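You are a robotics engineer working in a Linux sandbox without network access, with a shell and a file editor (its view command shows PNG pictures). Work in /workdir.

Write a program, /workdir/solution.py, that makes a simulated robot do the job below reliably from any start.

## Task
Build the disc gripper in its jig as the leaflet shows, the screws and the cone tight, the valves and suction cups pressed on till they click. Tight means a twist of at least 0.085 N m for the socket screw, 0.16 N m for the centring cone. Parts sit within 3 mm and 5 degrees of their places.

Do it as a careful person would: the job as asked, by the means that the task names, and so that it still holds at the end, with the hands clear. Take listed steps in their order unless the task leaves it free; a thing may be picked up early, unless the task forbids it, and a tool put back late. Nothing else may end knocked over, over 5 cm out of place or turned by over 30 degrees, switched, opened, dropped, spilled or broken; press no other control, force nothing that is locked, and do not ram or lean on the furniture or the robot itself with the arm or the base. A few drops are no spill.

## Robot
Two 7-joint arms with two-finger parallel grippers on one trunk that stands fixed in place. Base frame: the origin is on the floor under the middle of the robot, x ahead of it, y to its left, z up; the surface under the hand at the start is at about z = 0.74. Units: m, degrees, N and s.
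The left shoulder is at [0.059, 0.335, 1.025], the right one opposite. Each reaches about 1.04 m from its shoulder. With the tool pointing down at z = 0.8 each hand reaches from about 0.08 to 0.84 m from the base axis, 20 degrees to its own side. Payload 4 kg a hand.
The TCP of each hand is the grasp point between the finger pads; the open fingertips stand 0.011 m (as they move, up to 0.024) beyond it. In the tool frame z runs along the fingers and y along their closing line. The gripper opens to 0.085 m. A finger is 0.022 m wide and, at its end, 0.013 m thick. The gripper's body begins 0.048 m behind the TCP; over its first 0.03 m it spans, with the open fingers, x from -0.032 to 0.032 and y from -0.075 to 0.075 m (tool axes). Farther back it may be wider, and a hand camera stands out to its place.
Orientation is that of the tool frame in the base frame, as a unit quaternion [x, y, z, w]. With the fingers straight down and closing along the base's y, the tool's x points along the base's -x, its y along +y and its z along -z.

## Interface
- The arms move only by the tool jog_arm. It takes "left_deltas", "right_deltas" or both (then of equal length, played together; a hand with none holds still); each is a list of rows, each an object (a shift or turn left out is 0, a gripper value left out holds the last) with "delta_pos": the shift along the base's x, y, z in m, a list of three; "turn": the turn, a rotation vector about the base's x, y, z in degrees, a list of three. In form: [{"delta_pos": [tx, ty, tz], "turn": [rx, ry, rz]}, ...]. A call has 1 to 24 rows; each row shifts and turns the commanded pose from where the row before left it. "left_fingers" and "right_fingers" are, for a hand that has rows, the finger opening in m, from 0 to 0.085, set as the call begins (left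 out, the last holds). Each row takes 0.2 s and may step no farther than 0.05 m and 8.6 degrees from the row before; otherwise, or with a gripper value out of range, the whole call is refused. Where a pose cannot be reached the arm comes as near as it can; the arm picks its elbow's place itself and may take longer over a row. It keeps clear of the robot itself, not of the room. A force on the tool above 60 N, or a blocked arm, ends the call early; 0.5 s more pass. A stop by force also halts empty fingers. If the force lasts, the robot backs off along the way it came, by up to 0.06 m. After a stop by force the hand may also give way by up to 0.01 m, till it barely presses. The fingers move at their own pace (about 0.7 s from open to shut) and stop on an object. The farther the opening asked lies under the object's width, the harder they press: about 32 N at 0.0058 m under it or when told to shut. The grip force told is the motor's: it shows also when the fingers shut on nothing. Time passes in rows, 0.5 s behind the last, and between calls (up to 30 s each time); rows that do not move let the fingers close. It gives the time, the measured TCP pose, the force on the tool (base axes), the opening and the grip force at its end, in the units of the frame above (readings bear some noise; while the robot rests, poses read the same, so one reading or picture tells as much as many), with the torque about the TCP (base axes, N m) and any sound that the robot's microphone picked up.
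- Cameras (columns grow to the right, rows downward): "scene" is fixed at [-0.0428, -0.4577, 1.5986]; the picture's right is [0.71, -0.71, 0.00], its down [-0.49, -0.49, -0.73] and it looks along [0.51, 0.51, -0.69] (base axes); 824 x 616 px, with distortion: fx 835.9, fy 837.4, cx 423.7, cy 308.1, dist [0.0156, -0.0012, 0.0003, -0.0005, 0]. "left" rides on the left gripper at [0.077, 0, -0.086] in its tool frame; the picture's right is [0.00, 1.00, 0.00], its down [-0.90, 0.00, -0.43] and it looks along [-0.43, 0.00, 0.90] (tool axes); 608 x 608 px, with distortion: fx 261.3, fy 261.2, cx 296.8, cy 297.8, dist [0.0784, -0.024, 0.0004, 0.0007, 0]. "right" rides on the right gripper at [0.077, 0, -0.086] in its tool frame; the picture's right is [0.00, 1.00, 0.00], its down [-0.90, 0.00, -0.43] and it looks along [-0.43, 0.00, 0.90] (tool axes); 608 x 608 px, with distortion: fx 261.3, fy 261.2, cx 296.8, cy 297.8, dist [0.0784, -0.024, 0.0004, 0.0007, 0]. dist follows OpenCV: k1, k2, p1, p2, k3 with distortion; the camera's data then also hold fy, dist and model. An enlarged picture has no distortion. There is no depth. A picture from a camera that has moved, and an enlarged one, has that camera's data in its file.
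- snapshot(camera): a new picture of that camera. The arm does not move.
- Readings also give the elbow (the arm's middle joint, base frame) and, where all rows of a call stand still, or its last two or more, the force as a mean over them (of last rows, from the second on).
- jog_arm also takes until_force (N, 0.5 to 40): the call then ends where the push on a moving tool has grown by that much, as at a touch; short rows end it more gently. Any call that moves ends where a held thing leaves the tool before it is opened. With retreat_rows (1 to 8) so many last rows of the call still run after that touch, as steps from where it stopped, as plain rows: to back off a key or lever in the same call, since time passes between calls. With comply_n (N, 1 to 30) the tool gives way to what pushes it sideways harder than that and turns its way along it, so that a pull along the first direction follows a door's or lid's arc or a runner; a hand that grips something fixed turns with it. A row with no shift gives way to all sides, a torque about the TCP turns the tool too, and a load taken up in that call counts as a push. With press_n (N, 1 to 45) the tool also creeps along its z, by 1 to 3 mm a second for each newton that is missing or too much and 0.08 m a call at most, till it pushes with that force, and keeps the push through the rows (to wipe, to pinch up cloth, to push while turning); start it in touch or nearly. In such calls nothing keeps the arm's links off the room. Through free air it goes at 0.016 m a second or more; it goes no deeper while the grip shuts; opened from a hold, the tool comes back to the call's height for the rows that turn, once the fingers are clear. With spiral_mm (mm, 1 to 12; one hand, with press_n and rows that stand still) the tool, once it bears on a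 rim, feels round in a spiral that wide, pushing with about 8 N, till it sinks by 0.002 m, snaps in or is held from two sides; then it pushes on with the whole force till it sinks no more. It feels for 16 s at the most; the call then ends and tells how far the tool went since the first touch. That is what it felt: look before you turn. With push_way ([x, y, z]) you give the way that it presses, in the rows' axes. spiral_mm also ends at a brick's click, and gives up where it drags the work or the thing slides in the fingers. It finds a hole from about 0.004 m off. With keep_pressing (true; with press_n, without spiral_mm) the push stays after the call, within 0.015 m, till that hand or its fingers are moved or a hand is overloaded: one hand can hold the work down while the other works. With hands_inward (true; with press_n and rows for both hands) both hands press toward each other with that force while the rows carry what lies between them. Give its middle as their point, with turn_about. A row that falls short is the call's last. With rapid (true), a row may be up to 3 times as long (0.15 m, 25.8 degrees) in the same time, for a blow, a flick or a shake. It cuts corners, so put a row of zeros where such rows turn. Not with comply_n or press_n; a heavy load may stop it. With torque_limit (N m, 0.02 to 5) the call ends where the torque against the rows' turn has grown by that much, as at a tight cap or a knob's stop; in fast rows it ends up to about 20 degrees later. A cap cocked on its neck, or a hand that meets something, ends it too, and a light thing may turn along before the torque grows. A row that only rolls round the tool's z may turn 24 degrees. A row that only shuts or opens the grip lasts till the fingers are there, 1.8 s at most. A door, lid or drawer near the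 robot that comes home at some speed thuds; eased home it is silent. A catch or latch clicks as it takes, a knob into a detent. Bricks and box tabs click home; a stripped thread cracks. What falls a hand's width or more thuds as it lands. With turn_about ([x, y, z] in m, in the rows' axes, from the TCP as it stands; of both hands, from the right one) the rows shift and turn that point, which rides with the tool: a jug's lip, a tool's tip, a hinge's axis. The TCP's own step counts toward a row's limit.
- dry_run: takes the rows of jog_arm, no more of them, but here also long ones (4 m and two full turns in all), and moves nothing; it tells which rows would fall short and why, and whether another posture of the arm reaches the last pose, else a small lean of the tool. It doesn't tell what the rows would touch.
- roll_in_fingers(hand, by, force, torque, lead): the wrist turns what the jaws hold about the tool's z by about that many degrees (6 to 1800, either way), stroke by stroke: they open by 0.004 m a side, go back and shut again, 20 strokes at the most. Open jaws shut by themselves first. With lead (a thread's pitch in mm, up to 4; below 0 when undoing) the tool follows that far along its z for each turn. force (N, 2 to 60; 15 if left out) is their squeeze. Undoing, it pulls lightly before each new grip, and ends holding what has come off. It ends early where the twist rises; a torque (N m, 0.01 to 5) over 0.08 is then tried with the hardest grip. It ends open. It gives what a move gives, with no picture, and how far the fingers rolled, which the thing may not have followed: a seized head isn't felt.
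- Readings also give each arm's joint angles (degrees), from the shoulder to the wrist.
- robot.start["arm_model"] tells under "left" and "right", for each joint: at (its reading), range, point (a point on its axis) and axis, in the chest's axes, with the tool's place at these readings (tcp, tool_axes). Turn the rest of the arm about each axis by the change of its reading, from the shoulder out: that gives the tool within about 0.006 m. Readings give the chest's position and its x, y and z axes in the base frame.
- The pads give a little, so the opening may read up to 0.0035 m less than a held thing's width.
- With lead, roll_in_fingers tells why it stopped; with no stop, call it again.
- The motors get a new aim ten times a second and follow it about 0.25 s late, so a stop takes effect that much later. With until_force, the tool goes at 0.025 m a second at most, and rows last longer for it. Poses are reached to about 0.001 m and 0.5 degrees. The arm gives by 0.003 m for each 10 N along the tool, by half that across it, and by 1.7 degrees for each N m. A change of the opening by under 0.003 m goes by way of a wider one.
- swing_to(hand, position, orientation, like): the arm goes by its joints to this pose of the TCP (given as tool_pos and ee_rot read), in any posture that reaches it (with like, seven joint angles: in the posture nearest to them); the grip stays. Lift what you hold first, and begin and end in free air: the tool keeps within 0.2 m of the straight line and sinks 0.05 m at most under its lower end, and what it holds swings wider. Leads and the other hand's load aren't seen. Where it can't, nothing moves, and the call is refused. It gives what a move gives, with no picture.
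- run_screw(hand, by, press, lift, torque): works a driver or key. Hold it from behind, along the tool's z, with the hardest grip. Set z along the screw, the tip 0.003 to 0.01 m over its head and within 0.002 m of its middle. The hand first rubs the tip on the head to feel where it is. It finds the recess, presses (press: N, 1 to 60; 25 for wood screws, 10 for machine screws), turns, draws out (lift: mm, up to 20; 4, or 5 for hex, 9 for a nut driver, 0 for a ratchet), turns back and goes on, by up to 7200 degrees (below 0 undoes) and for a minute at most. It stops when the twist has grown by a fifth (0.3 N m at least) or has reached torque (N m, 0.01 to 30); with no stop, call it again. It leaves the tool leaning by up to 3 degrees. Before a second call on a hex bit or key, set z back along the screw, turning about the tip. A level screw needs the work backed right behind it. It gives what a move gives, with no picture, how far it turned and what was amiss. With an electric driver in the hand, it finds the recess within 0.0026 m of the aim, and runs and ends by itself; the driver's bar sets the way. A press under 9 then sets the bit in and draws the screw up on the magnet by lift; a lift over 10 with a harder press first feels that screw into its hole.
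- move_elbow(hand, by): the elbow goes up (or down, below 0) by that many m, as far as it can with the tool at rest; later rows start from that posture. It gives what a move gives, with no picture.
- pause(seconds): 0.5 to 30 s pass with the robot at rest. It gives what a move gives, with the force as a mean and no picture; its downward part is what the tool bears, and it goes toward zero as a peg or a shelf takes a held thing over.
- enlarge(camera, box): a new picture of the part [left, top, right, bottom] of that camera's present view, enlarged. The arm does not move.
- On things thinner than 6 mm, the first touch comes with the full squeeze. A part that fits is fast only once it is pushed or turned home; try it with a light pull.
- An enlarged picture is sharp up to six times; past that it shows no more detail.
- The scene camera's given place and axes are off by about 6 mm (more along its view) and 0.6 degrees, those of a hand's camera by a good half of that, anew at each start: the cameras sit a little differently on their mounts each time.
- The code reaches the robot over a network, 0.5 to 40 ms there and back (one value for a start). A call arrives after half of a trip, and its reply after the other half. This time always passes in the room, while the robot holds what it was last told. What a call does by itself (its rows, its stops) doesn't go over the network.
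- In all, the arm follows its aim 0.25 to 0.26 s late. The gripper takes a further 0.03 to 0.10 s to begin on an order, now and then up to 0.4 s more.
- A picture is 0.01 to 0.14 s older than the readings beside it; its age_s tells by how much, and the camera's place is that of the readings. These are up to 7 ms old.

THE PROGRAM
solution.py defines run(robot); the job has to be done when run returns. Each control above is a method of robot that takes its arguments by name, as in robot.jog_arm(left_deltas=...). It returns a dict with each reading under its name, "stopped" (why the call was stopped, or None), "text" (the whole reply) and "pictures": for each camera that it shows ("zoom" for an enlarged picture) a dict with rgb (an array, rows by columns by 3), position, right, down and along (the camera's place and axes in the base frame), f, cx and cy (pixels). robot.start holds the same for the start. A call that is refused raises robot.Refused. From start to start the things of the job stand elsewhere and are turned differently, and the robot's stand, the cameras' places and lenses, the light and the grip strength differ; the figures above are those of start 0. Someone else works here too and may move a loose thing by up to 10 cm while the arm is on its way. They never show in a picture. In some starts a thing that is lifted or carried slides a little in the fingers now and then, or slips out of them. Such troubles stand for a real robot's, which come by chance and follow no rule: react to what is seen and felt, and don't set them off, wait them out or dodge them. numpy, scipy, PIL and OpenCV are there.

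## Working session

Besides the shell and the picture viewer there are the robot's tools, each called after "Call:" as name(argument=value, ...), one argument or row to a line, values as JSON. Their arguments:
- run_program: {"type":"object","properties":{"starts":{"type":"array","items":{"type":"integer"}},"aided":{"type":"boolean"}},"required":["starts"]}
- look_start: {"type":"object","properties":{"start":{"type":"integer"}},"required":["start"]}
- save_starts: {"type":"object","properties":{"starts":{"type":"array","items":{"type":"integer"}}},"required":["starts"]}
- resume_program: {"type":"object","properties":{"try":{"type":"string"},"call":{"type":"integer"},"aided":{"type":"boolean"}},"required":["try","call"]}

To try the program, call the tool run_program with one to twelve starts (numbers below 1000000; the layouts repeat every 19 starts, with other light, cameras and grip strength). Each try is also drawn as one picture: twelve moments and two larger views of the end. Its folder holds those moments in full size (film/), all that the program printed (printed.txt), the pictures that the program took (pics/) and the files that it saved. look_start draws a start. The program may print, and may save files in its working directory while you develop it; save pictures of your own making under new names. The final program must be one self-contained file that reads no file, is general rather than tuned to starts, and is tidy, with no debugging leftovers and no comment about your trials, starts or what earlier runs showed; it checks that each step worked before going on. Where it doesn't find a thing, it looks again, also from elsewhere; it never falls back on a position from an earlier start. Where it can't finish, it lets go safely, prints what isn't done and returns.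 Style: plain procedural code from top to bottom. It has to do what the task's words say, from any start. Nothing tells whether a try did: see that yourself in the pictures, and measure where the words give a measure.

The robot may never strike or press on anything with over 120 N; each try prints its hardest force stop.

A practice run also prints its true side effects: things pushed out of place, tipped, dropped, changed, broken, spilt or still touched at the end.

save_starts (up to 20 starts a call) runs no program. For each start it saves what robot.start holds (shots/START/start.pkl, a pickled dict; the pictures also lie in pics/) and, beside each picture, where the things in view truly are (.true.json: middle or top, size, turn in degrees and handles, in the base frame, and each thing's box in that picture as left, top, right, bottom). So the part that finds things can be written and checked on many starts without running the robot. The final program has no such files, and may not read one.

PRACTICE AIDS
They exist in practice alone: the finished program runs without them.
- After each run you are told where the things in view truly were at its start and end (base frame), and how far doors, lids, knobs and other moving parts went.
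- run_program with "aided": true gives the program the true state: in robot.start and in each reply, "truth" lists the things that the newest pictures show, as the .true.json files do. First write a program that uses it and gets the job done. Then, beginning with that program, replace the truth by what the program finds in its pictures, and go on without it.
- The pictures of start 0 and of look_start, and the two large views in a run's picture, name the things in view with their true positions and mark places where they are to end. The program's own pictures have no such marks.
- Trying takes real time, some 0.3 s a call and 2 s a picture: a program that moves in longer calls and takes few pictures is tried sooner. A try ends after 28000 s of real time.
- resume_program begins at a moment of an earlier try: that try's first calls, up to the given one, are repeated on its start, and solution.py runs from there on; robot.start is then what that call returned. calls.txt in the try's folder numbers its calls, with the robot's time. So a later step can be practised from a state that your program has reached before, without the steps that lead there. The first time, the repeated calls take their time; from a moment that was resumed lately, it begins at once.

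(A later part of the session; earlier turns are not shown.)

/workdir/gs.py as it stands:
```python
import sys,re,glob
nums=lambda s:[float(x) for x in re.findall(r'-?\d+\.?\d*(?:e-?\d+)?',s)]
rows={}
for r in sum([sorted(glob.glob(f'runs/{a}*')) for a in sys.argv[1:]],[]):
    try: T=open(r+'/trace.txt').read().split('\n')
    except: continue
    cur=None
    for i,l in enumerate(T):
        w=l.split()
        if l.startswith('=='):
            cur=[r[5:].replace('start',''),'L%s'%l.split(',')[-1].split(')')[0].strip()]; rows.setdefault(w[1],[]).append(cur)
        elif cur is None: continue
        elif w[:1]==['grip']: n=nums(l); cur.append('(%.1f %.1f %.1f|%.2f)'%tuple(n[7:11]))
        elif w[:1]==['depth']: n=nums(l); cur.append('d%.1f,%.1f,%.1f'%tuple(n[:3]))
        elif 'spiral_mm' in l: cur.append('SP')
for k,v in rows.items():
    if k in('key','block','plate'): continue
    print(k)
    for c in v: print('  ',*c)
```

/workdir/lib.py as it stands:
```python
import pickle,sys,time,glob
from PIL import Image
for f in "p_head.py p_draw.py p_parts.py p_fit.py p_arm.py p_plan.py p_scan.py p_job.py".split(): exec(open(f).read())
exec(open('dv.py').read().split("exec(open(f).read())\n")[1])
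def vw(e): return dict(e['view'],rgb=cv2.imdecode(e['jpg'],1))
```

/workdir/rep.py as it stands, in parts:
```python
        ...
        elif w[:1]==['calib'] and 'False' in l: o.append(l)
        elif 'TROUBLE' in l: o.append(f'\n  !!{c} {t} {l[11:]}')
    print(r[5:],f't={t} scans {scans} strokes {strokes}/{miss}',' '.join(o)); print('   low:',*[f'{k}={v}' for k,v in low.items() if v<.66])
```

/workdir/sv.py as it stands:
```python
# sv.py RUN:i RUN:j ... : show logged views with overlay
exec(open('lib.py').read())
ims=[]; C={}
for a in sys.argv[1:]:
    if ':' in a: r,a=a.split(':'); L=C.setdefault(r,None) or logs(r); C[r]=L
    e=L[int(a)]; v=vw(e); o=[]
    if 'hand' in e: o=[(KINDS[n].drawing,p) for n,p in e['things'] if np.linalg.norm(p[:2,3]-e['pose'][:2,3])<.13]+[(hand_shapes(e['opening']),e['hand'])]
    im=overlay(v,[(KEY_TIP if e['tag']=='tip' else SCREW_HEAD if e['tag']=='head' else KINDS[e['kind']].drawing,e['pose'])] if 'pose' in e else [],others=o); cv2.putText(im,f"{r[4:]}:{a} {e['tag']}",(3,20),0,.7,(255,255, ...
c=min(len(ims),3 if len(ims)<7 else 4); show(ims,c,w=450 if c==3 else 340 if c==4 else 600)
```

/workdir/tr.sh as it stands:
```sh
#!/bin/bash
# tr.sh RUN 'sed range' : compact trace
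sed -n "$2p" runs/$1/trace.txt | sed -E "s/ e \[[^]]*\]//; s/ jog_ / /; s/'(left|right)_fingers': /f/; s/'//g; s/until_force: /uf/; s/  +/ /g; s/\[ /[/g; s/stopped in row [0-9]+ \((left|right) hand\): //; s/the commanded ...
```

```bash
cd /workdir && sed -i "s/        elif 'TROUBLE' in l/        elif w[:1]==['anyhow'] or l.startswith('=h'): o.append('<'+' '.join(w).replace('anyhow ','').replace('[ ','[')+'>')\n        elif 'TROUBLE' in l/" rep.py && python3 rep.py 030 | cut -c1-900
```

```text
030_start57 t=443.1 scans 25 strokes 0/0 <spring 17 [559.2 -187.4 751. ] tilt 0 head 0 lv 0.74 area 409 0.8> |block gblock:21[2.6,0.1,1.9,-0.1,-0.3,-0.3]0.91 mblock:23[-0.8,0.3,3.5]0.92 |plate 
  !!#71 175.5 the plate has slipped from the fingers <plate 29 [446.4 -83.5 768.5] tilt 3 head -102 lv 0.74 area 18532 16.0> |(l,room 21.2,21.2,lean 3) <plate 31 [447.3 -84. 767.1] tilt 4 head -105 lv 0.74 area 9747 17.6> |(l,room 21.1,21.1,lean 4) 
  !!#86 241.0 the plate has slipped from the fingers <plate 33 [445.8 -84.4 767.7] tilt 3 head -98 lv 0.74 area 20289 16.5> |(l,room 22.0,22.0,lean 3) <plate 35 [446.2 -85.2 767.9] tilt 4 head -105 lv 0.74 area 9660 18.5> |(r,room 22.6,22.6,lean 4) 
  !!#102 317.9 the plate is not between the fingers <plate 37 [435. -81.2 767.7] tilt 3 head -99 lv 0.74 area 19019 14.0> |(l,room 21.5,21.5,lean 3) <plate 39 [435.1 -82. 767.7] tilt 4 head -103 lv 0.74 area 9824 17.3> |(r,room 22.1,22.1,lean 4) spiral |screw 
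  !!#132 421.8 the screw has slipped from the fingers <screw 48 [288.1 -115.5 744.4] tilt 83 head 51 lv 0.74 area 263 0.8> | None <=h screw 83 None 0.1>
   low:
030_start58 t=1633.5 scans 12 strokes 16/19 |valve <valve 13 [474. 192.3 752.8] tilt 0 head 0 lv 0.74 area 496 2.7> |cup <cup 15 [460.7 -29.7 751.4] tilt 0 head 0 lv 0.74 area 1173 2.6> |block |plate mplate:20[5.2,2.3,-1.6]0.06 UNSEEN 
  !!#74 180.4 the plate is not where it was <plate 21 [570.2 289.8 762.6] tilt 0 head 0 lv 0.74 area 20858 7.7> | <plate 23 [569.7 289.9 763.5] tilt 0 head 0 lv 0.74 area 10046 10.2> | |screw spiral |(r,room 4.2,4.2,lean 12) gscrew:33[-0.7,0.2,-2.4,-0.6,-1.1,-0.0]0.84 spiral |key mkey:36[-4.1,-3.7,-0.1]0.9 
  !!#193 522.4 the key has shifted in the fingers handle_68_[_-1.19___0.06_103.33]_UNSEEN handle_69_[_-1.19___0.06_103.33]_UNSEEN 
  !!#256 663.9 the key needs a fresh grip | 
  !!#312 809.6 the key has shifted in the fingers handle_90_[_-0.63___0.___109.15] handle_103_[_-0.09___0.___108.85] handle_104_[__4.96___0.___106.47] |cone None |(r,room 21.1,21.1,lean 12) <cone 109 [549. 131.6 773.2] tilt 0 head 0 lv 0.74 area 1916 3.6> | |valve spiral | | | |spring | | mspring:134[0.7,0.0,-3.4]0.79 | mspring:141[-0.3,-1.0,-3.8]0.75 |cup | | |
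   low: mplate=0.06 mspring=0.62
030_start59 t=1670.7 scans 12 strokes 16/18 |valve None <=h valve 0 ('left', 3.6, 0, 'left', 0, 'w', np.float64(15.0)) 1.4> <valve 14 [572.5 43.2 752.1] tilt 0 head 0 lv 0.74 area 534 2.2> |block |plate |screw mscrew:23[-0.7,-3.5,-2.4]0.72 spiral |(r,room 4.2,4.2,lean 12) spiral |key mkey:31[-4.0,-2.5,-2.2]0.85 handle_58_[_-2.____-0.08_102.92]_UNSEEN handle_59_[_-2.____-0.08_102.92]_UNSEEN mkey:63[-1.9,-0.3,6.0]0.79 
  !!#225 575.1 the key needs a fresh grip | 
  !!#248 620.8 the key needs a fresh grip | mkey:73[2.2,-1.3,-4.4]0.95 handle_74_[_-2.5____0.___106.78] handle_96_[_-2.02___0.___106.62] handle_97_[_-1.84___0.___106.26] mkey:100[0.8,3.1,-3.3]0.93 |cone gcone:102[2.1,-0.1,-0.1,0.1,0.5,-0.0]0.8 spiral |valve spiral | spiral | | |spring spiral 
  !!#462 1259.3 the spring does not go in <spring 120 [376.4 4.8 750.8] tilt 0 head 0 lv 0.74 area 281 2.6> | mspring:121[4.2,0.8,-2.7]0.74 spiral 
  !!#484 1324.1 the spring does not go in <spring 124 [372.1 89.3 750.6] tilt 0 head 0 lv 0.74 area 370 1.4> | spiral | spiral | mspring:133[-2.5,-0.1,-3.2]0.58 gspring:134[0.1,0.0,2.5,0.1,0.6,0.0]0.76 | |cup gcup:142[0.0,-0.2,2.1,0.7,0.3,-0.0]0.94 | | gcup:148[-0.0,0.3,-2.8,-0.9,-0.1,-0.0]0.9 spiral |
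   low: tip=0.39 mspring=0.58
030_start60 t=1586.6 scans 11 strokes 16/18 |block |plate |screw spiral |(r,room 4.2,4.2,lean 12) spiral |key mkey:27[-3.5,-2.2,-1.0]0.89 
  !!#141 361.9 the key has shifted in the fingers handle_42_[__0.15___0.___105.24] handle_56_[_-0.85___0.02_104.92]_UNSEEN handle_57_[_-0.85___0.02_104.92]_UNSEEN handle_58_[_-1.35___0.___105.79] 
  !!#210 525.8 the key needs a fresh grip | 
  !!#257 646.9 the key has shifted in the fingers handle_75_[__9.38___0.___112.76] handle_89_[__8.8____0.___112.41] handle_90_[__7.44___0.___113.52] |cone None |(r,room 4.4,4.4,lean 12) <cone 95 [517.9 94.4 771.8] tilt 0 head 0 lv 0.74 area 1829 3.2> | 
  !!#345 858.0 the cone has slipped from the fingers <cone 97 [516.6 97.9 776.1] tilt 0 head 0 lv 0.74 area 2690 2.6> | <cone 99 [517.5 98.1 773. ] tilt 0 head 0 lv 0.74 area 1609 3.0> | |valve <valve 104 [461.9 174.8 751.5] tilt 0 head 0 lv 0.74 area 509 1.7> | gvalve:106[0.0,0.1,2.6,-0.3,0.2,-0.0]0.96 | <valve 108 [612.6 120.7 752.2] tilt 0 head 0 lv 0.74 area 508 1.3> | gvalve:110[0.0,-0.1,1.9,0.0,0.0,0.0]0.95 | | <valve 115 [468.6 13. 751.4] tilt 0 head 0 lv 0.74 area 464 3.1> | spiral |spring | mspring:123[0.2,-4.8,-1.4]0.79 gspring:124[-0.2,0.1,3.1,-0.1,-1.1,-0.0]0.82 spiral 
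  !!#479 1301.0 the spring does not go in <spring 126 [472.8 51.7 750.6] tilt 0 head 0 lv 0.74 area 301 2.6> | | gspring:132[-0.0,0.1,2.2,0.2,-0.3,0.0]0.82 | gspring:136[0.0,0.0,2.6,-0.2,0.1,-0.0]0.82 |cup p30 | gcup:143[0.0,-0.1,-2.3,0.4,0.0,-0.0]0.95 | | gcup:149[-0.0,0.2,-3.3,-0.9,-0.1,0.0]0.94
   low: tip=0.61 mspring=0.57
030_start61 t=1266.8 scans 12 strokes 16/17 |block |plate gplate:16[-1.1,-0.0,-2.0,-0.3,-0.4,-0.0]0.89 |screw spiral |(r,room 4.2,4.2,lean 12) spiral |key handle_28_[_-0.82___0.___108.34] handle_50_[_10.16___0.___109.6_] 
  !!#241 642.0 the key has shifted in the fingers handle_66_[_-0.61___0.___119.28] handle_67_[_-1.69___0.___119.66] handle_68_[__1.08___0.___118.59] 
  !!#255 667.3 the key needs a fresh grip | mkey:72[-0.2,4.3,-1.6]0.88 |cone |valve | 
  !!#355 1005.5 the valve has slipped from the fingers <valve 96 [504.1 248.3 747.6] tilt 89 head -41 lv 0.74 area 773 1.1> | None <=h valve 89 ('left', 6.6, -35, 'left', 0, 'w', np.float64(15.1)) 0.4> <valve 98 [503.4 248.2 746.4] tilt 90 head -41 lv 0.74 area 497 1.6> | None <=h valve 90 ('left', 6.1, -35, 'left', 0, 'w', np.float64(15.1)) 0.4> <=h valve 89 ('left', 48.3, -35, 'left', 0, 'w', np.float64(15.1)) 0.6> <valve 99 [415.8 -51.6 746.9] tilt 90 head 180 lv 0.74 area 546 3.2> | None <=h valve 90 ('left', 49.5, -35, 'left', 0, 'w', np.float64(15.1)) 0.4> <valve 100 [416. -52.2 746.9] tilt 90 head 180 lv 0.74 area 531 3.2> | None <=h valve 90 ('right', 12.3, 0, 'left', 90, 'w', np.float64(15.1)) 0.5> <=h valve 90 ('right', 18.7, -35, 'left', 0, 'w', np.float64(15.1)) 0.5> <valve 101 [417.2 -51.6 747.6] tilt 90 head -75 lv 0.74 area 663 3.3> | None <=h valve 90 ('right', 19.4, -35,
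  !!#399 1117.1 the valve has slipped from the fingers 
  !!#401 1119.9 the right arm was stopped: stopped in row 2 (right hand): the held thing left the tool; the commanded pose is now the measured one <valve 103 [436.5 -128.4 747.3] tilt 91 head 90 lv 0.74 area 697 0.8> | None <=h valve 91 ('left', 2.6, 0, 'left', 90, 'w', np.float64(15.1)) 0.3> <valve 105 [437. -130.7 747.2] tilt 90 head 90 lv 0.74 area 275 1.5> | None <=h valve 90 None 0.2> |spring None <=h spring 0 None 1.8> | <spring 106 [475.4 -101. 751. ] tilt 0 head 0 lv 0.74 area 350 2.3> |valve None <=h valve 90 None 0.2> |spring None <=h spring 0 None 1.4> | mspring:107[2.6,0.5,-3.5]0.64 <spring 108 [512.8 -80.8 750.6] tilt 0 head 0 lv 0.74 area 330 2.2> |valve None <=h valve 90 None 0.3> |spring None <=h spring 0 None 1.8> |cup <cup 110 [418.2 -51.1 751.9] tilt 0 head 0 lv 0.74 area 1202 4.7> |valve None <=h valve 90 None 0.3> |spring None <=h spring 0 None 1.5> | OOR#449 
  !!#450 1244.8 the robot refused a move: it found no way there; nothing moved SWING#451 OOR#452 
  !!#453 1246.8 the robot refused a move: it found no way there; nothing moved SWING#454 OOR#455 
  !!#456 1248.7 the robot refused a move: it found no way there; nothing moved SWING#457 OOR#458 
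  !!#459 1250.6 the robot refused a move: it found no way there; nothing moved SWING#460 OOR#461 
  !!#462 1252.5 the robot refused a move: it found no way there; nothing moved SWING#463 OOR#464 
  !!#465 1254.4 the robot refused a move: it found no way there; nothing moved SWING#466 OOR#467 
  !!#468 1256.3 the robot refused a move: it found no way there; nothing moved SWING#469 OOR#470 
  !!#471 1258.2 the robot refused a move: it found no way there; nothing moved SWING#472 OOR#473 
  !!#474 1260.1 the robot refused a move: it found no way there; nothing moved SWING#475 OOR#477 
  !!#478 1263.0 the robot refused a move: it found no way there; nothing moved SWING#479 OOR#480 
  !!#481 1264.9 the robot refused a move: it found no way there; nothing moved SWING#482 OOR#483 
  !!#484 1266.8 the robot refused a move: it found no way there; nothing moved SWING#485
   low: mspring=0.55
030_start62 t=1579.9 scans 12 strokes 16/16 OOR#7 SWING#9 |valve(l,room 1.6,1.6,lean 0) 
  !!#37 101.6 the valve is in the way of the fingers <valve 13 [515.9 100.1 752.1] tilt 0 head 0 lv 0.74 area 434 0.7> |(l,room 1.9,1.9,lean 0) <valve 15 [517.6 99.6 752.4] tilt 0 head 0 lv 0.74 area 562 1.5> | None <=h valve 0 ('left', 7.4, 0, 'left', 0, 'w', np.float64(15.1)) 1.4> <valve 17 [468.5 -160. 752.6] tilt 0 head 0 lv 0.74 area 521 1.7> |block |plate |screw gscrew:27[-0.0,0.1,-2.0,-0.4,-0.2,-0.0]0.9 spiral |(r,room 3.8,3.8,lean 12) spiral |key handle_57_[_-1.23__-0.03_100.8_]_UNSEEN handle_58_[_-1.23__-0.03_100.8_]_UNSEEN 
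  !!#231 604.9 the key needs a fresh grip | mkey:63[-0.2,4.2,-1.3]0.92 mkey:88[0.2,-4.2,0.4]0.96 |cone |valve | | | |spring | mspring:109[1.9,1.6,-3.1]0.69 | <spring 113 [454.6 159. 750.5] tilt 0 head 0 lv 0.74 area 329 3.5> | gspring:115[0.1,0.1,2.0,-0.2,0.5,0.0]0.79 spiral 
  !!#469 1307.5 the spring does not go in <spring 117 [574.2 -31.4 750.8] tilt 0 head 0 lv 0.74 area 286 2.8> | mspring:118[2.2,-0.9,-3.8]0.67 |(l,room 3.9,3.9,lean 12) <spring 122 [527.1 36.6 751. ] tilt 0 head 0 lv 0.74 area 346 3.9> |(l,room 3.9,3.9,lean 12) mspring:123[-1.0,3.9,-2.6]0.47 |cup | |(l,room 12.7,12.7,lean 12) <cup 133 [464.2 115.3 751.2] tilt 0 head 0 lv 0.74 area 1203 5.5> |(l,room 13.5,13.5,lean 12) |(l,room 3.3,3.3,lean 12) gcup:138[0.5,-0.1,-2.7,0.3,-0.3,0.0]0.94
   low: mspring=0.47
030_start63 t=1553.4 scans 13 strokes 16/19 |block spiral mblock:16[-0.0,-2.3,-0.0]0.46 UNSEEN |plate gplate:20[-1.4,-0.1,-1.9,-0.1,-0.2,-0.1]0.9 |screw spiral |(r,room 4.2,4.2,lean 12) SWING#88 gscrew:28[-0.0,-1.4,0.4,4.2,-0.5,0.0]0.82 spiral |key mkey:31[-6.0,-0.9,-0.0]0.96 
  !!#163 432.3 the key has shifted in the fingers handle_48_[_-1.04___0.___106.04] handle_62_[_-1.57___0.___105.94] handle_84_[_-1.78___0.___108.89] handle_85_[_-1.1____0.___108.95] |cone gcone:90[-0.3,-0.1,2.5,0.3,0.0,0.0]0.82 |valve spiral | | gvalve:100[-0.0,0.0,3.3,-0.1,-0.2,-0.0]0.96 |(l,room 4.6,4.6,lean 12) |spring | mspring:109[1.0,-0.6,-3.2]0.62 gspring:110[-0.1,0.3,4.6,-0.2,-0.6,0.0]0.78 spiral 
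  !!#431 1205.1 the spring does not go in <spring 112 [371.6 -113.2 751. ] tilt 0 head 0 lv 0.74 area 332 3.1> | gspring:114[0.0,-0.1,2.5,0.1,0.2,0.0]0.86 | 
  !!#463 1282.9 the spring has slipped from the fingers HEARD(thud)#464 <spring 118 [476.4 -202.5 751. ] tilt 0 head 0 lv 0.74 area 358 0.9> | <spring 120 [475.6 -201.3 751. ] tilt 0 head 0 lv 0.74 area 287 2.0> | mspring:121[-0.2,1.9,-3.8]0.68 | mspring:125[2.9,1.3,-3.6]0.72 |cup | | <cup 135 [470.6 -96.7 752.8] tilt 0 head 0 lv 0.74 area 1232 4.9> | | p30
   low: mblock=0.46 tip=0.64 head=0.64 mspring=0.52
030_start64 t=1570.8 scans 11 strokes 16/23 SWING#26 |spring mspring:11[3.9,0.3,-1.8]0.57 <spring 12 [522.1 51.3 751.4] tilt 0 head 0 lv 0.74 area 280 1.6> |block |plate(r,room 26.8,26.8,lean 12) mplate:20[1.9,-1.2,5.8]0.9 |screw spiral |(r,room 3.8,3.8,lean 12) spiral |key 
  !!#193 523.1 the key has shifted in the fingers handle_54_[_-6.5____0.___107.08] 
  !!#213 570.0 the key has shifted in the fingers handle_62_[-10.66___0.___110.86] handle_68_[_-4.22___0.___108.83] handle_95_[_-4.51___0.___108.94] handle_96_[_-5.65___0.___109.59] |cone gcone:101[1.9,0.2,1.3,-0.6,1.5,-0.0]0.71 |valve | | |(l,room 4.8,4.8,lean 12) gvalve:114[-0.5,0.0,2.2,-0.2,-0.1,0.0]0.89 |spring mspring:116[-2.0,4.7,1.1]0.0 UNSEEN 
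  !!#441 1232.9 the spring is not where it was <spring 117 [583. -560.3 751. ] tilt 0 head 0 lv 0.74 area 130 0.6> | | <spring 123 [582.7 -558.6 751. ] tilt 0 head 0 lv 0.74 area 357 1.3> | gspring:125[-0.2,0.1,2.1,0.1,-0.9,-0.0]0.85 | spiral |(r,room 3.8,3.8,lean 12) mspring:135[-0.2,-1.1,-3.2]0.73 |cup | | | gcup:146[-0.0,0.0,-1.9,-0.2,-0.3,-0.0]0.95
   low: mspring=0.0
030_start65 t=830.1 scans 37 strokes 9/15 SWING#17 |block gblock:12[-2.3,-0.0,-1.1,0.1,-0.1,-0.1]0.87 |plate |screw spiral |(r,room 4.2,4.2,lean 12) gscrew:24[-0.5,-0.2,-3.5,0.6,1.2,-0.0]0.89 spiral 
  !!#94 249.5 the screw does not go in <screw 26 [445.6 193.3 744.4] tilt 83 head -152 lv 0.74 area 116 1.2> | None <=h screw 83 ('right', 23.8, -35, 'left', 0, 'w', np.float64(9.8)) 0.2> <screw 27 [429. 175.3 750.9] tilt 180 head 5 lv 0.74 area 0 1.2> 
  !!#102 272.6 the screw is not where it was <screw 28 [425. 189.5 750.9] tilt 178 head -96 lv 0.74 area 136 0.6> | None <=h screw 178 ('right', 35.4, 0, 'left', 178, 'w', np.float64(9.9)) 1.5> <screw 30 [425.6 190.7 750.6] tilt 0 head 0 lv 0.74 area 96 1.2> | spiral |key mkey:35[-5.8,-2.5,-0.7]0.97 handle_68_[_-0.34___0.___109.77] 
  !!#267 671.0 the key has shifted in the fingers handle_76_[__0.16___0.___116.32] handle_77_[__1.14___0.___116.06] handle_78_[_-0.56___0.___115.99] 
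  !!#281 696.3 the key needs a fresh grip | 
  !!#289 708.9 the key has slipped from the fingers <key 88 [600.5 -418.1 755.2] tilt 84 head -1 lv 0.74 area 0 1.9> | mkey:91[3.1,-5.3,-1.6]0.48 UNSEEN <key 94 [705.1 633.5 746.4] tilt 88 head -90 lv 0.74 area 0 1.6> <key 106 [601.5 -421.9 747.5] tilt 87 head 2 lv 0.74 area 0 2.0> <key 108 [599.2 -421.7 755. ] tilt 84 head -1 lv 0.74 area 0 1.8> <key 110 [697.6 -592.6 748.5] tilt 87 head 90 lv 0.74 area 0 1.3> SWING#356
   low: mkey=0.48
030_start66 t=1481.6 scans 10 strokes 16/16 |spring <spring 12 [461.8 -139.2 751.3] tilt 0 head 0 lv 0.74 area 294 1.6> |cup <cup 14 [457.4 70. 750.3] tilt 0 head 0 lv 0.74 area 1157 4.3> |block |plate |screw spiral |(r,room 4.2,4.2,lean 12) spiral |key mkey:31[-3.4,-1.4,-1.1]0.9 mkey:76[-1.6,3.1,-0.6]0.88 |cone |valve | spiral | | |spring mspring:93[2.3,1.3,-4.3]0.69 gspring:94[-0.2,0.1,2.0,-0.2,-1.2,0.0]0.78 | | |(r,room 3.9,3.9,lean 12) gspring:106[-1.3,0.2,6.4,-0.5,0.1,-0.0]0.71 UNSEEN 
  !!#449 1250.4 the spring has shifted in the fingers <spring 107 [474.1 159.9 751.1] tilt 0 head 0 lv 0.74 area 255 1.5> | mspring:108[-0.4,1.6,-3.6]0.57 |cup | | |(l,room 6.1,6.1,lean 12) p30
   low: mspring=0.57
```

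```bash
cd /workdir && python3 gs.py 030 | sed -n '/^spring/,/^cup/p' | cut -c1-110 | head -50; grep -n "TROUBLE the spring does" runs/030_start59/trace.txt
```

```text
spring
   030_58 L0 (1.3 0.1 28.2|0.85) d0.0,0.0,-4.0
   030_58 L0 (-0.2 0.1 26.8|0.85) d0.0,0.0,-4.0
   030_58 L0 (0.1 0.1 27.6|0.80) d0.0,0.0,-2.7
   030_58 L0 (0.2 0.1 27.3|0.86) d0.0,0.0,-3.0
   030_59 L0 (-0.1 -0.0 29.3|0.80) SP d-1.5,2.8,17.2
   030_59 L0 (-0.3 -0.0 29.2|0.76) SP d5.2,-6.9,20.7
   030_59 L0 (-2.0 0.1 29.7|0.79) SP d1.7,3.2,-3.8
   030_59 L0 (0.8 0.0 26.1|0.77) SP d-5.6,4.8,-6.8
   030_59 L0 (-0.2 -0.0 31.0|0.76) d1.2,0.2,-3.9
   030_59 L0 (-0.9 0.2 29.5|0.76) d0.0,0.0,1.0
   030_60 L0 (-1.3 -0.0 30.8|0.67) d0.0,0.0,-2.7
   030_60 L0 (1.5 0.1 28.7|0.82) SP d5.3,4.3,13.6
   030_60 L0 (1.3 -0.1 27.1|0.73) d0.0,0.0,-1.4
   030_60 L0 (1.2 0.1 28.5|0.82) d0.0,0.0,-2.7
   030_60 L0 (1.5 -0.0 28.6|0.82) d0.0,0.0,-4.0
   030_61 L== spring None 0.4
   030_61 L0
   030_61 L== spring None 0.4
   030_61 L0
   030_61 L== spring None 0.5
   030_61 L== spring None 0.4
   030_61 L0
   030_62 L0 (-0.4 -0.1 28.0|0.87) d0.0,0.0,-0.2
   030_62 L0 (-0.4 0.0 29.7|0.78) d0.0,0.0,-2.0
   030_62 L0
   030_62 L0 (1.0 0.1 28.8|0.79) SP d1.6,0.6,17.3
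   030_62 L0 (-0.5 0.0 28.6|0.72) d0.0,0.0,-4.0
   030_62 L12
   030_62 L12 (2.0 0.1 30.4|0.68) d0.0,0.0,-4.0
   030_63 L0 (-3.0 -0.1 31.9|0.72) d0.1,-1.0,-2.1
   030_63 L0 (2.8 0.2 28.5|0.78) SP d0.5,-5.5,15.9
   030_63 L0 (1.2 -0.1 29.0|0.86) d0.0,0.0,-4.0
   030_63 L0
   030_63 L0
   030_63 L0 (-2.6 0.1 32.1|0.78) d0.0,0.0,-4.0
   030_63 L0 (-1.3 -0.1 30.2|0.78) d0.8,0.5,-1.4
   030_64 L0
   030_64 L0
   030_64 L0 (-0.3 -0.0 28.3|0.83) d0.0,0.0,-4.0
   030_64 L0
   030_64 L0 (1.3 0.0 28.0|0.85) d-0.4,-0.4,-4.9
   030_64 L0 (-2.1 0.3 31.2|0.77) SP d-0.7,4.2,-7.1
   030_64 L12 (-2.1 0.0 27.6|0.82) d0.0,0.0,-3.6
   030_66 L0
   030_66 L0 (1.4 0.1 27.6|0.78) d0.0,0.0,-4.0
   030_66 L0 (-1.3 0.1 29.4|0.82) d0.0,0.0,0.6
   030_66 L0 (-0.6 0.1 30.5|0.68) d0.0,0.0,-4.0
   030_66 L12 (-6.9 0.2 38.8|0.71)
   030_66 L0 (0.2 -0.0 28.9|0.84) d0.0,0.0,-4.0
520:!! TROUBLE the spring does not go in
545:!! TROUBLE the spring does not go in
```

```bash
cd /workdir && n=$(grep -n "TROUBLE the spring does" runs/030_start59/trace.txt | head -1 | cut -d: -f1); W=210 ./tr.sh 030_start59 "$((n-22)),$((n+32))"
```

```text
#444 1210.5 l {press_n: 12} [501.8 -163.2 839. ] y165 F [2.0, -0.2, 11.4] o 0.0149 23.9 [heard: snap]
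 depth [2.3 -0.9 -0.5 -0.5 -0.5 -0. ]
#445 1213.0 l {f0.0228} [501.2 -162. 838.6] y165 F [0.2, -1.5, 0.8] o 0.0224 0.0 
#446 1214.9 l [499.6 -160.9 873.6] y165 F [0.0, 0.4, -0.4] o 0.0224 0.0 
CHECKPOINT spring 446
== spring (right, 4.3, 4.3, 0) 1.7
#447 1222.2 l [328.3 469.1 980.5] y75 F [0.0, 0.0, -0.1] o 0.0224 0.0 
#448 1227.4 r {f0.0267} [441.2 -532.2 812.4] y-225 F [-0.1, -0.3, -0.7] o 0.0271 0.1 
 measure spring 117 [1.6 -0.6 -2.9 -0.1 0. 0. ] [441.8 -533.1 740. ] 0.66 
#450 1228.3 r [441.8 -533.1 813. ] y-225 F [0.4, -0.3, 0.0] o 0.0271 0.1 
#451 1230.6 r {uf6} [440.7 -532.9 768.1] y-225 F [-0.1, -0.4, 0.5] o 0.0271 0.1 
#452 1232.7 r {uf3} [441.8 -533.1 764.1] y-225 F [0.3, 0.2, 1.0] o 0.0271 0.1 [TOUCH]
#453 1233.5 r [441.8 -533.1 768.6] y-225 F [-0.3, -0.5, 0.1] o 0.0271 0.1 
#454 1235.2 r {f0.0} [441.8 -533.1 768.6] y-225 F [0.4, -0.6, -0.2] o 0.014 23.8 
#455 1237.1 r [441.8 -533.1 813.6] y-225 F [0.4, -0.2, -0.4] o 0.014 23.9 
#456 1243.2 r [376. -41.2 894.4] y-225 F [-0.3, 0.8, 0.0] o 0.014 23.8 
#457 1244.1 r [376. -41.2 894.4] y-225 F [0.2, -0.2, -0.6] o 0.014 23.5 
 grip spring 118 [0.2 -0. 0.8 -0.3 1.1 -0. ] [-0.1 -0. 29.3] 0.8 
 measure plate 119 [-1.3 0.5 -2.1 0. 0. -0.1] [466.2 -130.2 801.5] 0.94 
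#460 1250.6 r [417.6 -80.6 873.5] y-225 F [-0.5, 1.0, 0.0] o 0.014 24.1 
#461 1252.4 r {uf4} [415.4 -77.4 869.3] y-225 F [-0.6, 0.5, 0.8] o 0.014 23.4 [TOUCH]
#462 1259.3 r {press_n: 8, spiral_mm: 4} [412.5 -75.3 855.5] y-225 F [1.1, -1.8, 2.2] o 0.0135 24.2 [went: [-0.003, 0.0027, -0.0116], it sank and bears again, or is held from two sides; ]
!! TROUBLE the spring does not go in
 depth [-1.5 2.8 17.2 -0.6 0.2 -0.3]
#463 1261.2 r [413. -73.7 900.4] y-225 F [0.6, 0.1, 0.3] o 0.0135 23.8 
#464 1266.8 r [376.9 -4. 839. ] y-42 F [-1.3, 0.4, -0.3] o 0.0135 23.7 
#465 1268.9 r [372.4 5.7 795.6] y-15 F [-0.6, -0.4, 0.2] o 0.0135 23.9 
#466 1272.8 r {uf4} [372.2 5.3 768.6] y-15 F [-0.8, 1.1, 0.9] o 0.0135 23.9 [TOUCH]
#467 1274.5 r {f0.0217} [372.2 5.3 768.6] y-15 F [0.0, 1.0, -0.3] o 0.0217 0.1 
#468 1276.2 r [372.2 5.3 813.6] y-15 F [-1.0, -0.6, 0.6] o 0.0217 0.0 
 anyhow spring 120 [376.4 4.8 750.8] tilt 0 head 0 lv 0.74 area 281 2.6
== spring (left, 4.3, 4.3, 0) 2.4
#470 1285.5 r [328.3 -469.1 979.7] y-75 F [0.0, -0.6, -0.3] o 0.0217 0.0 
#471 1290.0 l {f0.0267} [341.3 -73.2 813. ] y0 F [-0.4, 0.5, 0.0] o 0.0263 0.0 
 measure spring 121 [4.2 0.8 -2.7 0.1 0. 0. ] [342.9 -71.9 740. ] 0.74 
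#473 1291.1 l [342.9 -71.9 813. ] y-0 F [0.4, -1.0, 0.3] o 0.0263 0.1 
#474 1293.4 l {uf6} [341.3 -71.6 768.4] y-0 F [-0.6, 0.0, -0.3] o 0.0263 0.1 
#475 1295.8 l {uf3} [342.9 -71.9 763.7] y-0 F [0.2, 0.0, 0.8] o 0.0263 0.0 [TOUCH]
#476 1296.5 l [342.9 -71.9 768.2] y-0 F [-0.2, 0.2, 0.2] o 0.0263 0.1 
#477 1298.4 l {f0.0} [342.9 -71.9 768.2] y-0 F [0.7, -0.7, -0.4] o 0.014 23.9 
#478 1300.4 l [342.9 -71.9 813.2] y-0 F [0.1, 0.4, 0.1] o 0.014 24.1 
#479 1305.1 l [564.7 -60.5 891.4] y15 F [1.0, 0.1, -0.4] o 0.014 24.2 
 grip spring 122 [-0.2 -0. 1.1 0.3 -1.1 -0. ] [-0.3 -0. 29.2] 0.76 
 measure plate 123 [0.5 0.6 1.4 0. -0.1 0.1] [466.7 -129.7 802.9] 0.89 
#482 1311.5 l [520.6 -79.3 876.6] y15 F [0.1, -0.1, -0.7] o 0.014 23.8 
#483 1313.8 l {uf4} [519.3 -77.2 869.4] y15 F [1.0, -0.9, 2.0] o 0.0131 23.8 [TOUCH]
#484 1324.1 l {press_n: 8, spiral_mm: 4} [524.5 -84.1 860.5] y15 F [0.1, -1.0, 2.0] o 0.0131 23.2 [went: [0.0033, -0.0048, -0.0058], it sank and bears again, or is held from two sides; ]
!! TROUBLE the spring does not go in
 depth [5.2 -6.9 20.7 -0. -0.5 0. ]
#485 1326.0 l [525.6 -83.4 905.2] y15 F [0.3, -0.8, 0.5] o 0.0131 24.1 
#486 1329.7 l [374.2 89.2 795.5] y15 F [0.4, -0.3, 0.0] o 0.0131 24.4 
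#487 1333.5 l {uf4} [372.9 90. 768.2] y15 F [0.5, 0.3, -0.3] o 0.0131 23.9 [TOUCH]
#488 1335.4 l {f0.0217} [372.9 90. 768.2] y15 F [0.8, 0.9, 0.4] o 0.0218 0.0 
#489 1337.2 l [372.3 89.6 813.3] y15 F [-1.1, 0.2, -0.1] o 0.0218 0.1 
 anyhow spring 124 [372.1 89.3 750.6] tilt 0 head 0 lv 0.74 area 370 1.4
```

```bash
cd /workdir && python3 sv.py 030_start59:117 118 119 121 122 123
```

```text
(no output)
```

View /tmp/a.png

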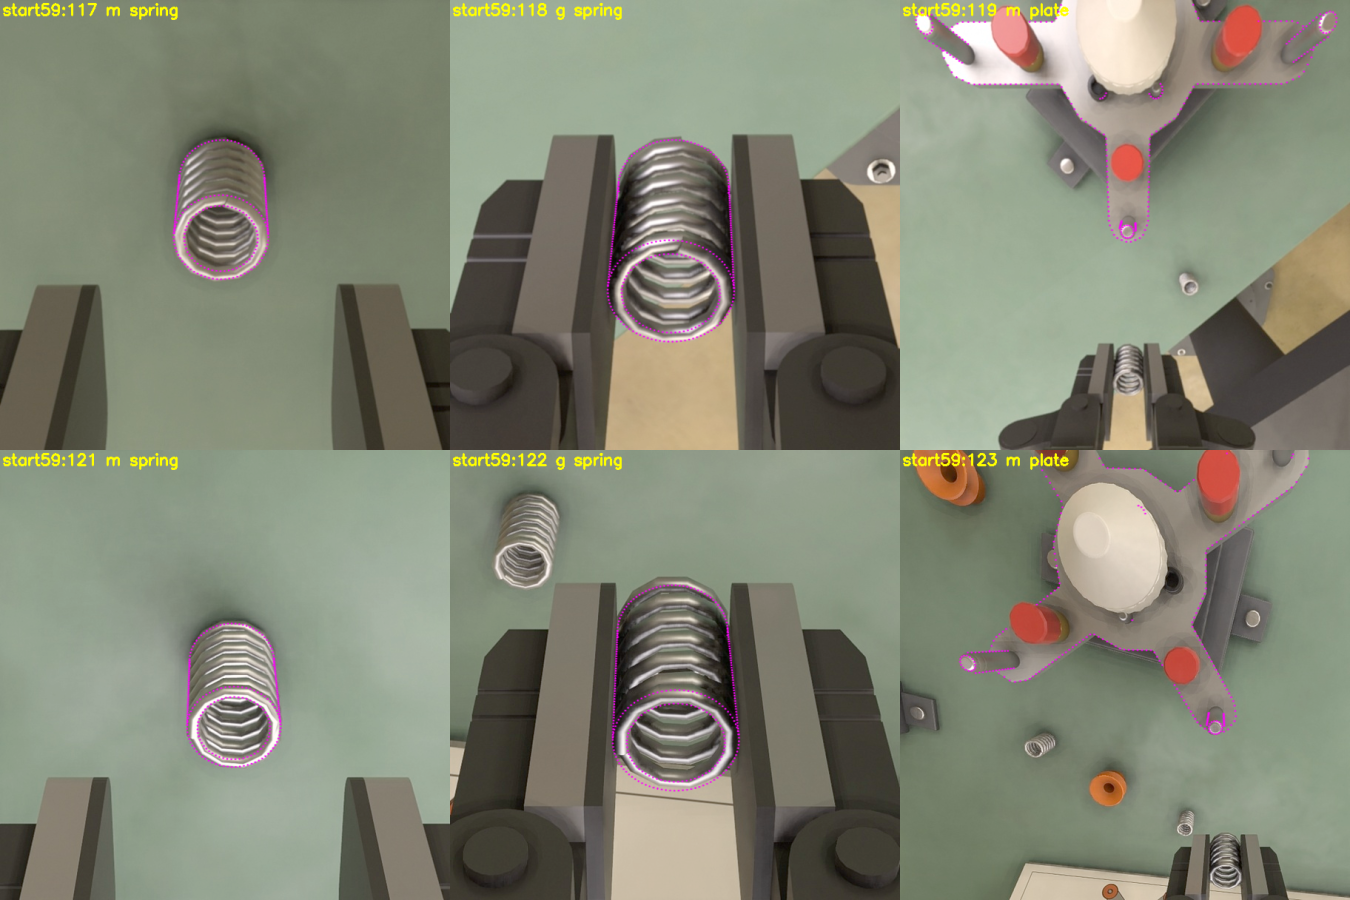

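```bash
cd /workdir && sed -n '509,519p;537,544p' runs/030_start59/trace.txt | cut -c1-190; sed -n '/^def rows_through/,/^def set_fingers/p' bak5/p_arm.py; diff <(sed -n '/^def blend_in/,/^def poses_between/p' bak5/p_arm.py) <(sed -n '/^def blend_in/,/^def poses_between/p' p_arm.py); sed -n '/^def enlarged/,/^def view_of/p' bak5/p_arm.py
```

```text
#452 1232.7 r jog_ {'until_force': 3} [ 441.8 -533.1  764.1] y-225 e [-0.7  0.5  0. ] F [0.3, 0.2, 1.0] T [-0.02, -0.02, -0.01] o 0.0271 0.1 ['stopped in row 8 (right hand): TOUCH']
#453 1233.5 r jog_  [ 441.8 -533.1  768.6] y-225 e [-0.6  1.5  1.1] F [-0.3, -0.5, 0.1] T [-0.01, 0.01, 0.0] o 0.0271 0.1 
#454 1235.2 r jog_ {'right_fingers': 0.0} [ 441.8 -533.1  768.6] y-225 e [-0.6  1.6  1.2] F [0.4, -0.6, -0.2] T [0.02, 0.02, -0.03] o 0.014 23.8 
#455 1237.1 r jog_  [ 441.8 -533.1  813.6] y-225 e [-1.7  1.   0.3] F [0.4, -0.2, -0.4] T [0.03, -0.02, 0.0] o 0.014 23.9 
#456 1243.2 r jog_  [376.  -41.2 894.4] y-225 e [-0.3  0.2 -0. ] F [-0.3, 0.8, 0.0] T [0.01, 0.02, -0.02] o 0.014 23.8 
#457 1244.1 r jog_  [376.  -41.2 894.4] y-225 e [-0.3  0.2 -0. ] F [0.2, -0.2, -0.6] T [-0.01, 0.01, -0.03] o 0.014 23.5 
  grip spring 118 [ 0.2 -0.   0.8 -0.3  1.1 -0. ] [-0.1 -0.  29.3] 0.8 
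  measure plate 119 [-1.3  0.5 -2.1  0.   0.  -0.1] [ 466.2 -130.2  801.5] 0.94 
#460 1250.6 r jog_  [417.6 -80.6 873.5] y-225 e [ 0. -0. -0.] F [-0.5, 1.0, 0.0] T [0.0, 0.0, -0.01] o 0.014 24.1 
#461 1252.4 r jog_ {'until_force': 4} [415.4 -77.4 869.3] y-225 e [1.1 0.7 0. ] F [-0.6, 0.5, 0.8] T [-0.02, 0.0, 0.02] o 0.014 23.4 ['stopped in row 6 (right hand): TOUCH']
#462 1259.3 r jog_ {'press_n': 8, 'spiral_mm': 4} [412.5 -75.3 855.5] y-225 e [-0.   0.  -0.1] F [1.1, -1.8, 2.2] T [-0.11, -0.02, -0.02] o 0.0135 24.2 ['the right tool went since the first 
#477 1298.4 l jog_ {'left_fingers': 0.0} [342.9 -71.9 768.2] y-0 e [-0.4  1.5  0.8] F [0.7, -0.7, -0.4] T [0.02, 0.01, -0.01] o 0.014 23.9 
#478 1300.4 l jog_  [342.9 -71.9 813.2] y-0 e [-1.4  0.2  0.3] F [0.1, 0.4, 0.1] T [-0.02, -0.04, 0.03] o 0.014 24.1 
#479 1305.1 l jog_  [564.7 -60.5 891.4] y15 e [-0.  0. -0.] F [1.0, 0.1, -0.4] T [0.0, 0.0, -0.02] o 0.014 24.2 
  grip spring 122 [-0.2 -0.   1.1  0.3 -1.1 -0. ] [-0.3 -0.  29.2] 0.76 
  measure plate 123 [ 0.5  0.6  1.4  0.  -0.1  0.1] [ 466.7 -129.7  802.9] 0.89 
#482 1311.5 l jog_  [520.6 -79.3 876.6] y15 e [ 1.  -1.7 -0.1] F [0.1, -0.1, -0.7] T [-0.01, -0.03, 0.03] o 0.014 23.8 
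#483 1313.8 l jog_ {'until_force': 4} [519.3 -77.2 869.4] y15 e [ 3.7 -2.   0. ] F [1.0, -0.9, 2.0] T [0.04, -0.01, 0.05] o 0.0131 23.8 ['stopped in row 8 (left hand): TOUCH']
#484 1324.1 l jog_ {'press_n': 8, 'spiral_mm': 4} [524.5 -84.1 860.5] y15 e [ 0. -0. -0.] F [0.1, -1.0, 2.0] T [0.01, -0.02, 0.02] o 0.0131 23.2 ['the left tool went since the first touch: [
def rows_through(hand, corners, step):
    """Rows that lead through the poses, easing in and out of each leg."""
    poses = [hand.pose]
    for end in corners:
        sketch = poses_between(hand, poses[-1], end, np.linspace(0, 1, 5))
        legs = np.array([difference(b, a) for a, b in zip(sketch, sketch[1:])])
        size = 4 * max(np.linalg.norm(legs[:, :3], axis=1).max() / step, np.linalg.norm(legs[:, 3:], axis=1).max() / 8)
        count = int(np.ceil(size))
        paces = np.r_[0.5, np.ones(count - 1), 0.5] if count > 2 else np.ones(count)
        poses += poses_between(hand, poses[-1], end, np.cumsum(paces) / max(paces.sum(), 1))
    return [difference(b, a) for a, b in zip(poses, poses[1:])]


def move(job, hand, *corners, step=0.035, fingers=None, rest=1, **options):
    """Moves through the poses in straight lines. Tells whether a touch that it felt for has stopped it."""
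    changes = rows_through(hand, corners, step) + [np.zeros(6)] * rest
    if fingers is not None:
        options[hand.side + "_fingers"] = float(fingers)
    for first in range(0, len(changes), 24):
        batch = changes[first:first + 24]
        for change in batch:
            hand.pose = nudged(hand.pose, change)
        way = sum(0.004 * np.linalg.norm(c[:3]) + 1e-5 * np.linalg.norm(c[3:]) for c in batch)
        options[hand.side + "_deltas"] = [{"delta_pos": c[:3].tolist(), "turn": c[3:].tolist()} for c in batch]
        if command(job, hand, "jog_arm", 0.01 if "press_n" in options else way + 0.1 * MM, **options)["stopped"]:
            if not options.keys() & {"until_force", "press_n", "torque_limit"}:
                raise Trouble(f"the {hand.side} arm was stopped: {job.reply['stopped']}")
            return True
    return False


def set_fingers(job, hand, opening):
24,25c24,26
<     hand.opening, hand.pictured = job.reply[hand.side + "_opening"], False
<     if hand.part and hand.opening < hand.part.kind.width - 0.005:
---
>     hand.opening = job.reply[hand.side + "_opening"]
>     job.clicked |= "snap" in job.reply["text"]
>     if hand.part and hand.opening < hand.width - 0.005:
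def enlarged(job, hand, box):
    picture = job.robot.enlarge(camera=hand.side, box=[int(round(v)) for v in box])["pictures"]["zoom"]
    if not hand.pictured:
        axes = np.array([picture[name] for name in ("right", "down", "along")]).T
        blend_in(hand, pose_of(picture["position"], Rotation.from_matrix(axes).as_matrix()) @ inverse(CAMERA_MOUNT))
        hand.pictured = True
    return {"rgb": np.asarray(picture["rgb"]), "f": picture["f"], "centre": np.array([picture["cx"], picture["cy"]]),
            "pose": hand.pose @ hand.mount}


def view_of(job, hand, point, radius):
```

```bash
cd /workdir; cat > ee.py <<'EOF'
import sys,re,glob,numpy as np
nums=lambda s:[float(x) for x in re.findall(r'-?\d+\.?\d*(?:e-?\d+)?',s)]
for r in sorted(glob.glob(f'runs/{sys.argv[1]}*')):
    T=open(r+'/trace.txt').read().split('\n'); E={'l':[],'r':[]}; M=[]
    for l in T:
        if l.startswith('#') and ' e ' in l and 'TOUCH' not in l and 'press' not in l:
            e=nums(l.split(' e ')[1].split(' F ')[0]); F=nums(l.split(' F ')[1].split(' T ')[0])
            if np.linalg.norm(F)<1.5 and np.abs(e).max()>0.15: E[l.split()[2]].append(e)
        if l.startswith('  measure plate') and 'UNSEEN' not in l: M.append(nums(l)[7:10])
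    M=np.array(M[2:])
    print(r,*[(k,len(v),np.std(v,0).round(2).tolist()) for k,v in E.items()],'plate sd',M.std(0).round(2) if len(M) else '')
EOF
python3 ee.py 028; python3 ee.py 030
```

```text
runs/028_start57 ('l', 16, [0.38, 0.33, 0.48]) ('r', 20, [0.47, 0.4, 0.48]) plate sd 
runs/028_start58 ('l', 60, [0.57, 0.68, 0.7]) ('r', 151, [0.69, 0.67, 0.73]) plate sd [0.81 0.81 0.38]
runs/028_start59 ('l', 56, [1.0, 0.95, 0.79]) ('r', 161, [0.86, 0.76, 0.97]) plate sd [0.87 0.76 0.71]
runs/028_start60 ('l', 50, [0.79, 0.78, 0.84]) ('r', 141, [0.6, 0.69, 0.85]) plate sd [0.6  0.67 0.57]
runs/028_start61 ('l', 87, [0.73, 0.74, 0.77]) ('r', 123, [0.64, 0.7, 0.78]) plate sd [0.6  0.82 0.69]
runs/028_start62 ('l', 75, [0.47, 0.52, 0.6]) ('r', 95, [0.72, 0.62, 0.88]) plate sd [0.39 0.41 0.52]
runs/028_start63 ('l', 102, [0.74, 0.64, 0.63]) ('r', 170, [0.82, 0.75, 0.88]) plate sd [0.61 0.52 0.74]
runs/028_start64 ('l', 12, [0.36, 0.43, 0.53]) ('r', 34, [0.37, 0.3, 0.46]) plate sd 
runs/028_start65 ('l', 25, [0.58, 0.53, 0.53]) ('r', 14, [0.29, 0.47, 0.32]) plate sd 
runs/028_start66 ('l', 47, [0.8, 0.54, 0.76]) ('r', 143, [0.6, 0.68, 0.77]) plate sd [0.74 0.78 0.81]
runs/028_start67 ('l', 121, [0.81, 0.89, 0.76]) ('r', 103, [0.73, 0.69, 1.03]) plate sd [0.58 0.52 0.6 ]
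runs/028_start68 ('l', 103, [0.82, 0.97, 0.67]) ('r', 138, [0.78, 0.82, 0.86]) plate sd [0.69 0.61 0.73]
runs/030_start57 ('l', 29, [0.64, 0.52, 1.21]) ('r', 25, [0.63, 0.62, 0.86]) plate sd [12.45 47.73 27.72]
runs/030_start58 ('l', 64, [0.68, 0.61, 0.77]) ('r', 217, [0.69, 0.67, 0.85]) plate sd [0.75 0.74 0.57]
runs/030_start59 ('l', 70, [0.79, 1.11, 0.82]) ('r', 209, [0.82, 0.9, 0.93]) plate sd [0.63 0.7  0.77]
runs/030_start60 ('l', 37, [0.53, 0.75, 0.71]) ('r', 258, [0.8, 0.78, 0.85]) plate sd [0.5  0.59 0.49]
runs/030_start61 ('l', 57, [0.66, 0.81, 0.71]) ('r', 176, [0.63, 0.7, 0.73]) plate sd [0.66 0.71 0.5 ]
runs/030_start62 ('l', 153, [0.65, 0.64, 0.64]) ('r', 126, [0.6, 0.59, 1.0]) plate sd [0.63 0.4  0.58]
runs/030_start63 ('l', 91, [0.81, 0.77, 0.88]) ('r', 177, [0.76, 0.68, 0.89]) plate sd [0.51 0.68 0.62]
runs/030_start64 ('l', 53, [0.81, 0.59, 0.71]) ('r', 203, [0.68, 0.75, 0.85]) plate sd [0.68 0.68 0.47]
runs/030_start65 ('l', 30, [0.72, 0.61, 0.85]) ('r', 120, [0.78, 1.0, 1.06]) plate sd [0.79 0.31 0.82]
runs/030_start66 ('l', 84, [0.7, 0.74, 0.59]) ('r', 164, [0.79, 0.62, 0.82]) plate sd [0.64 0.56 0.76]
```

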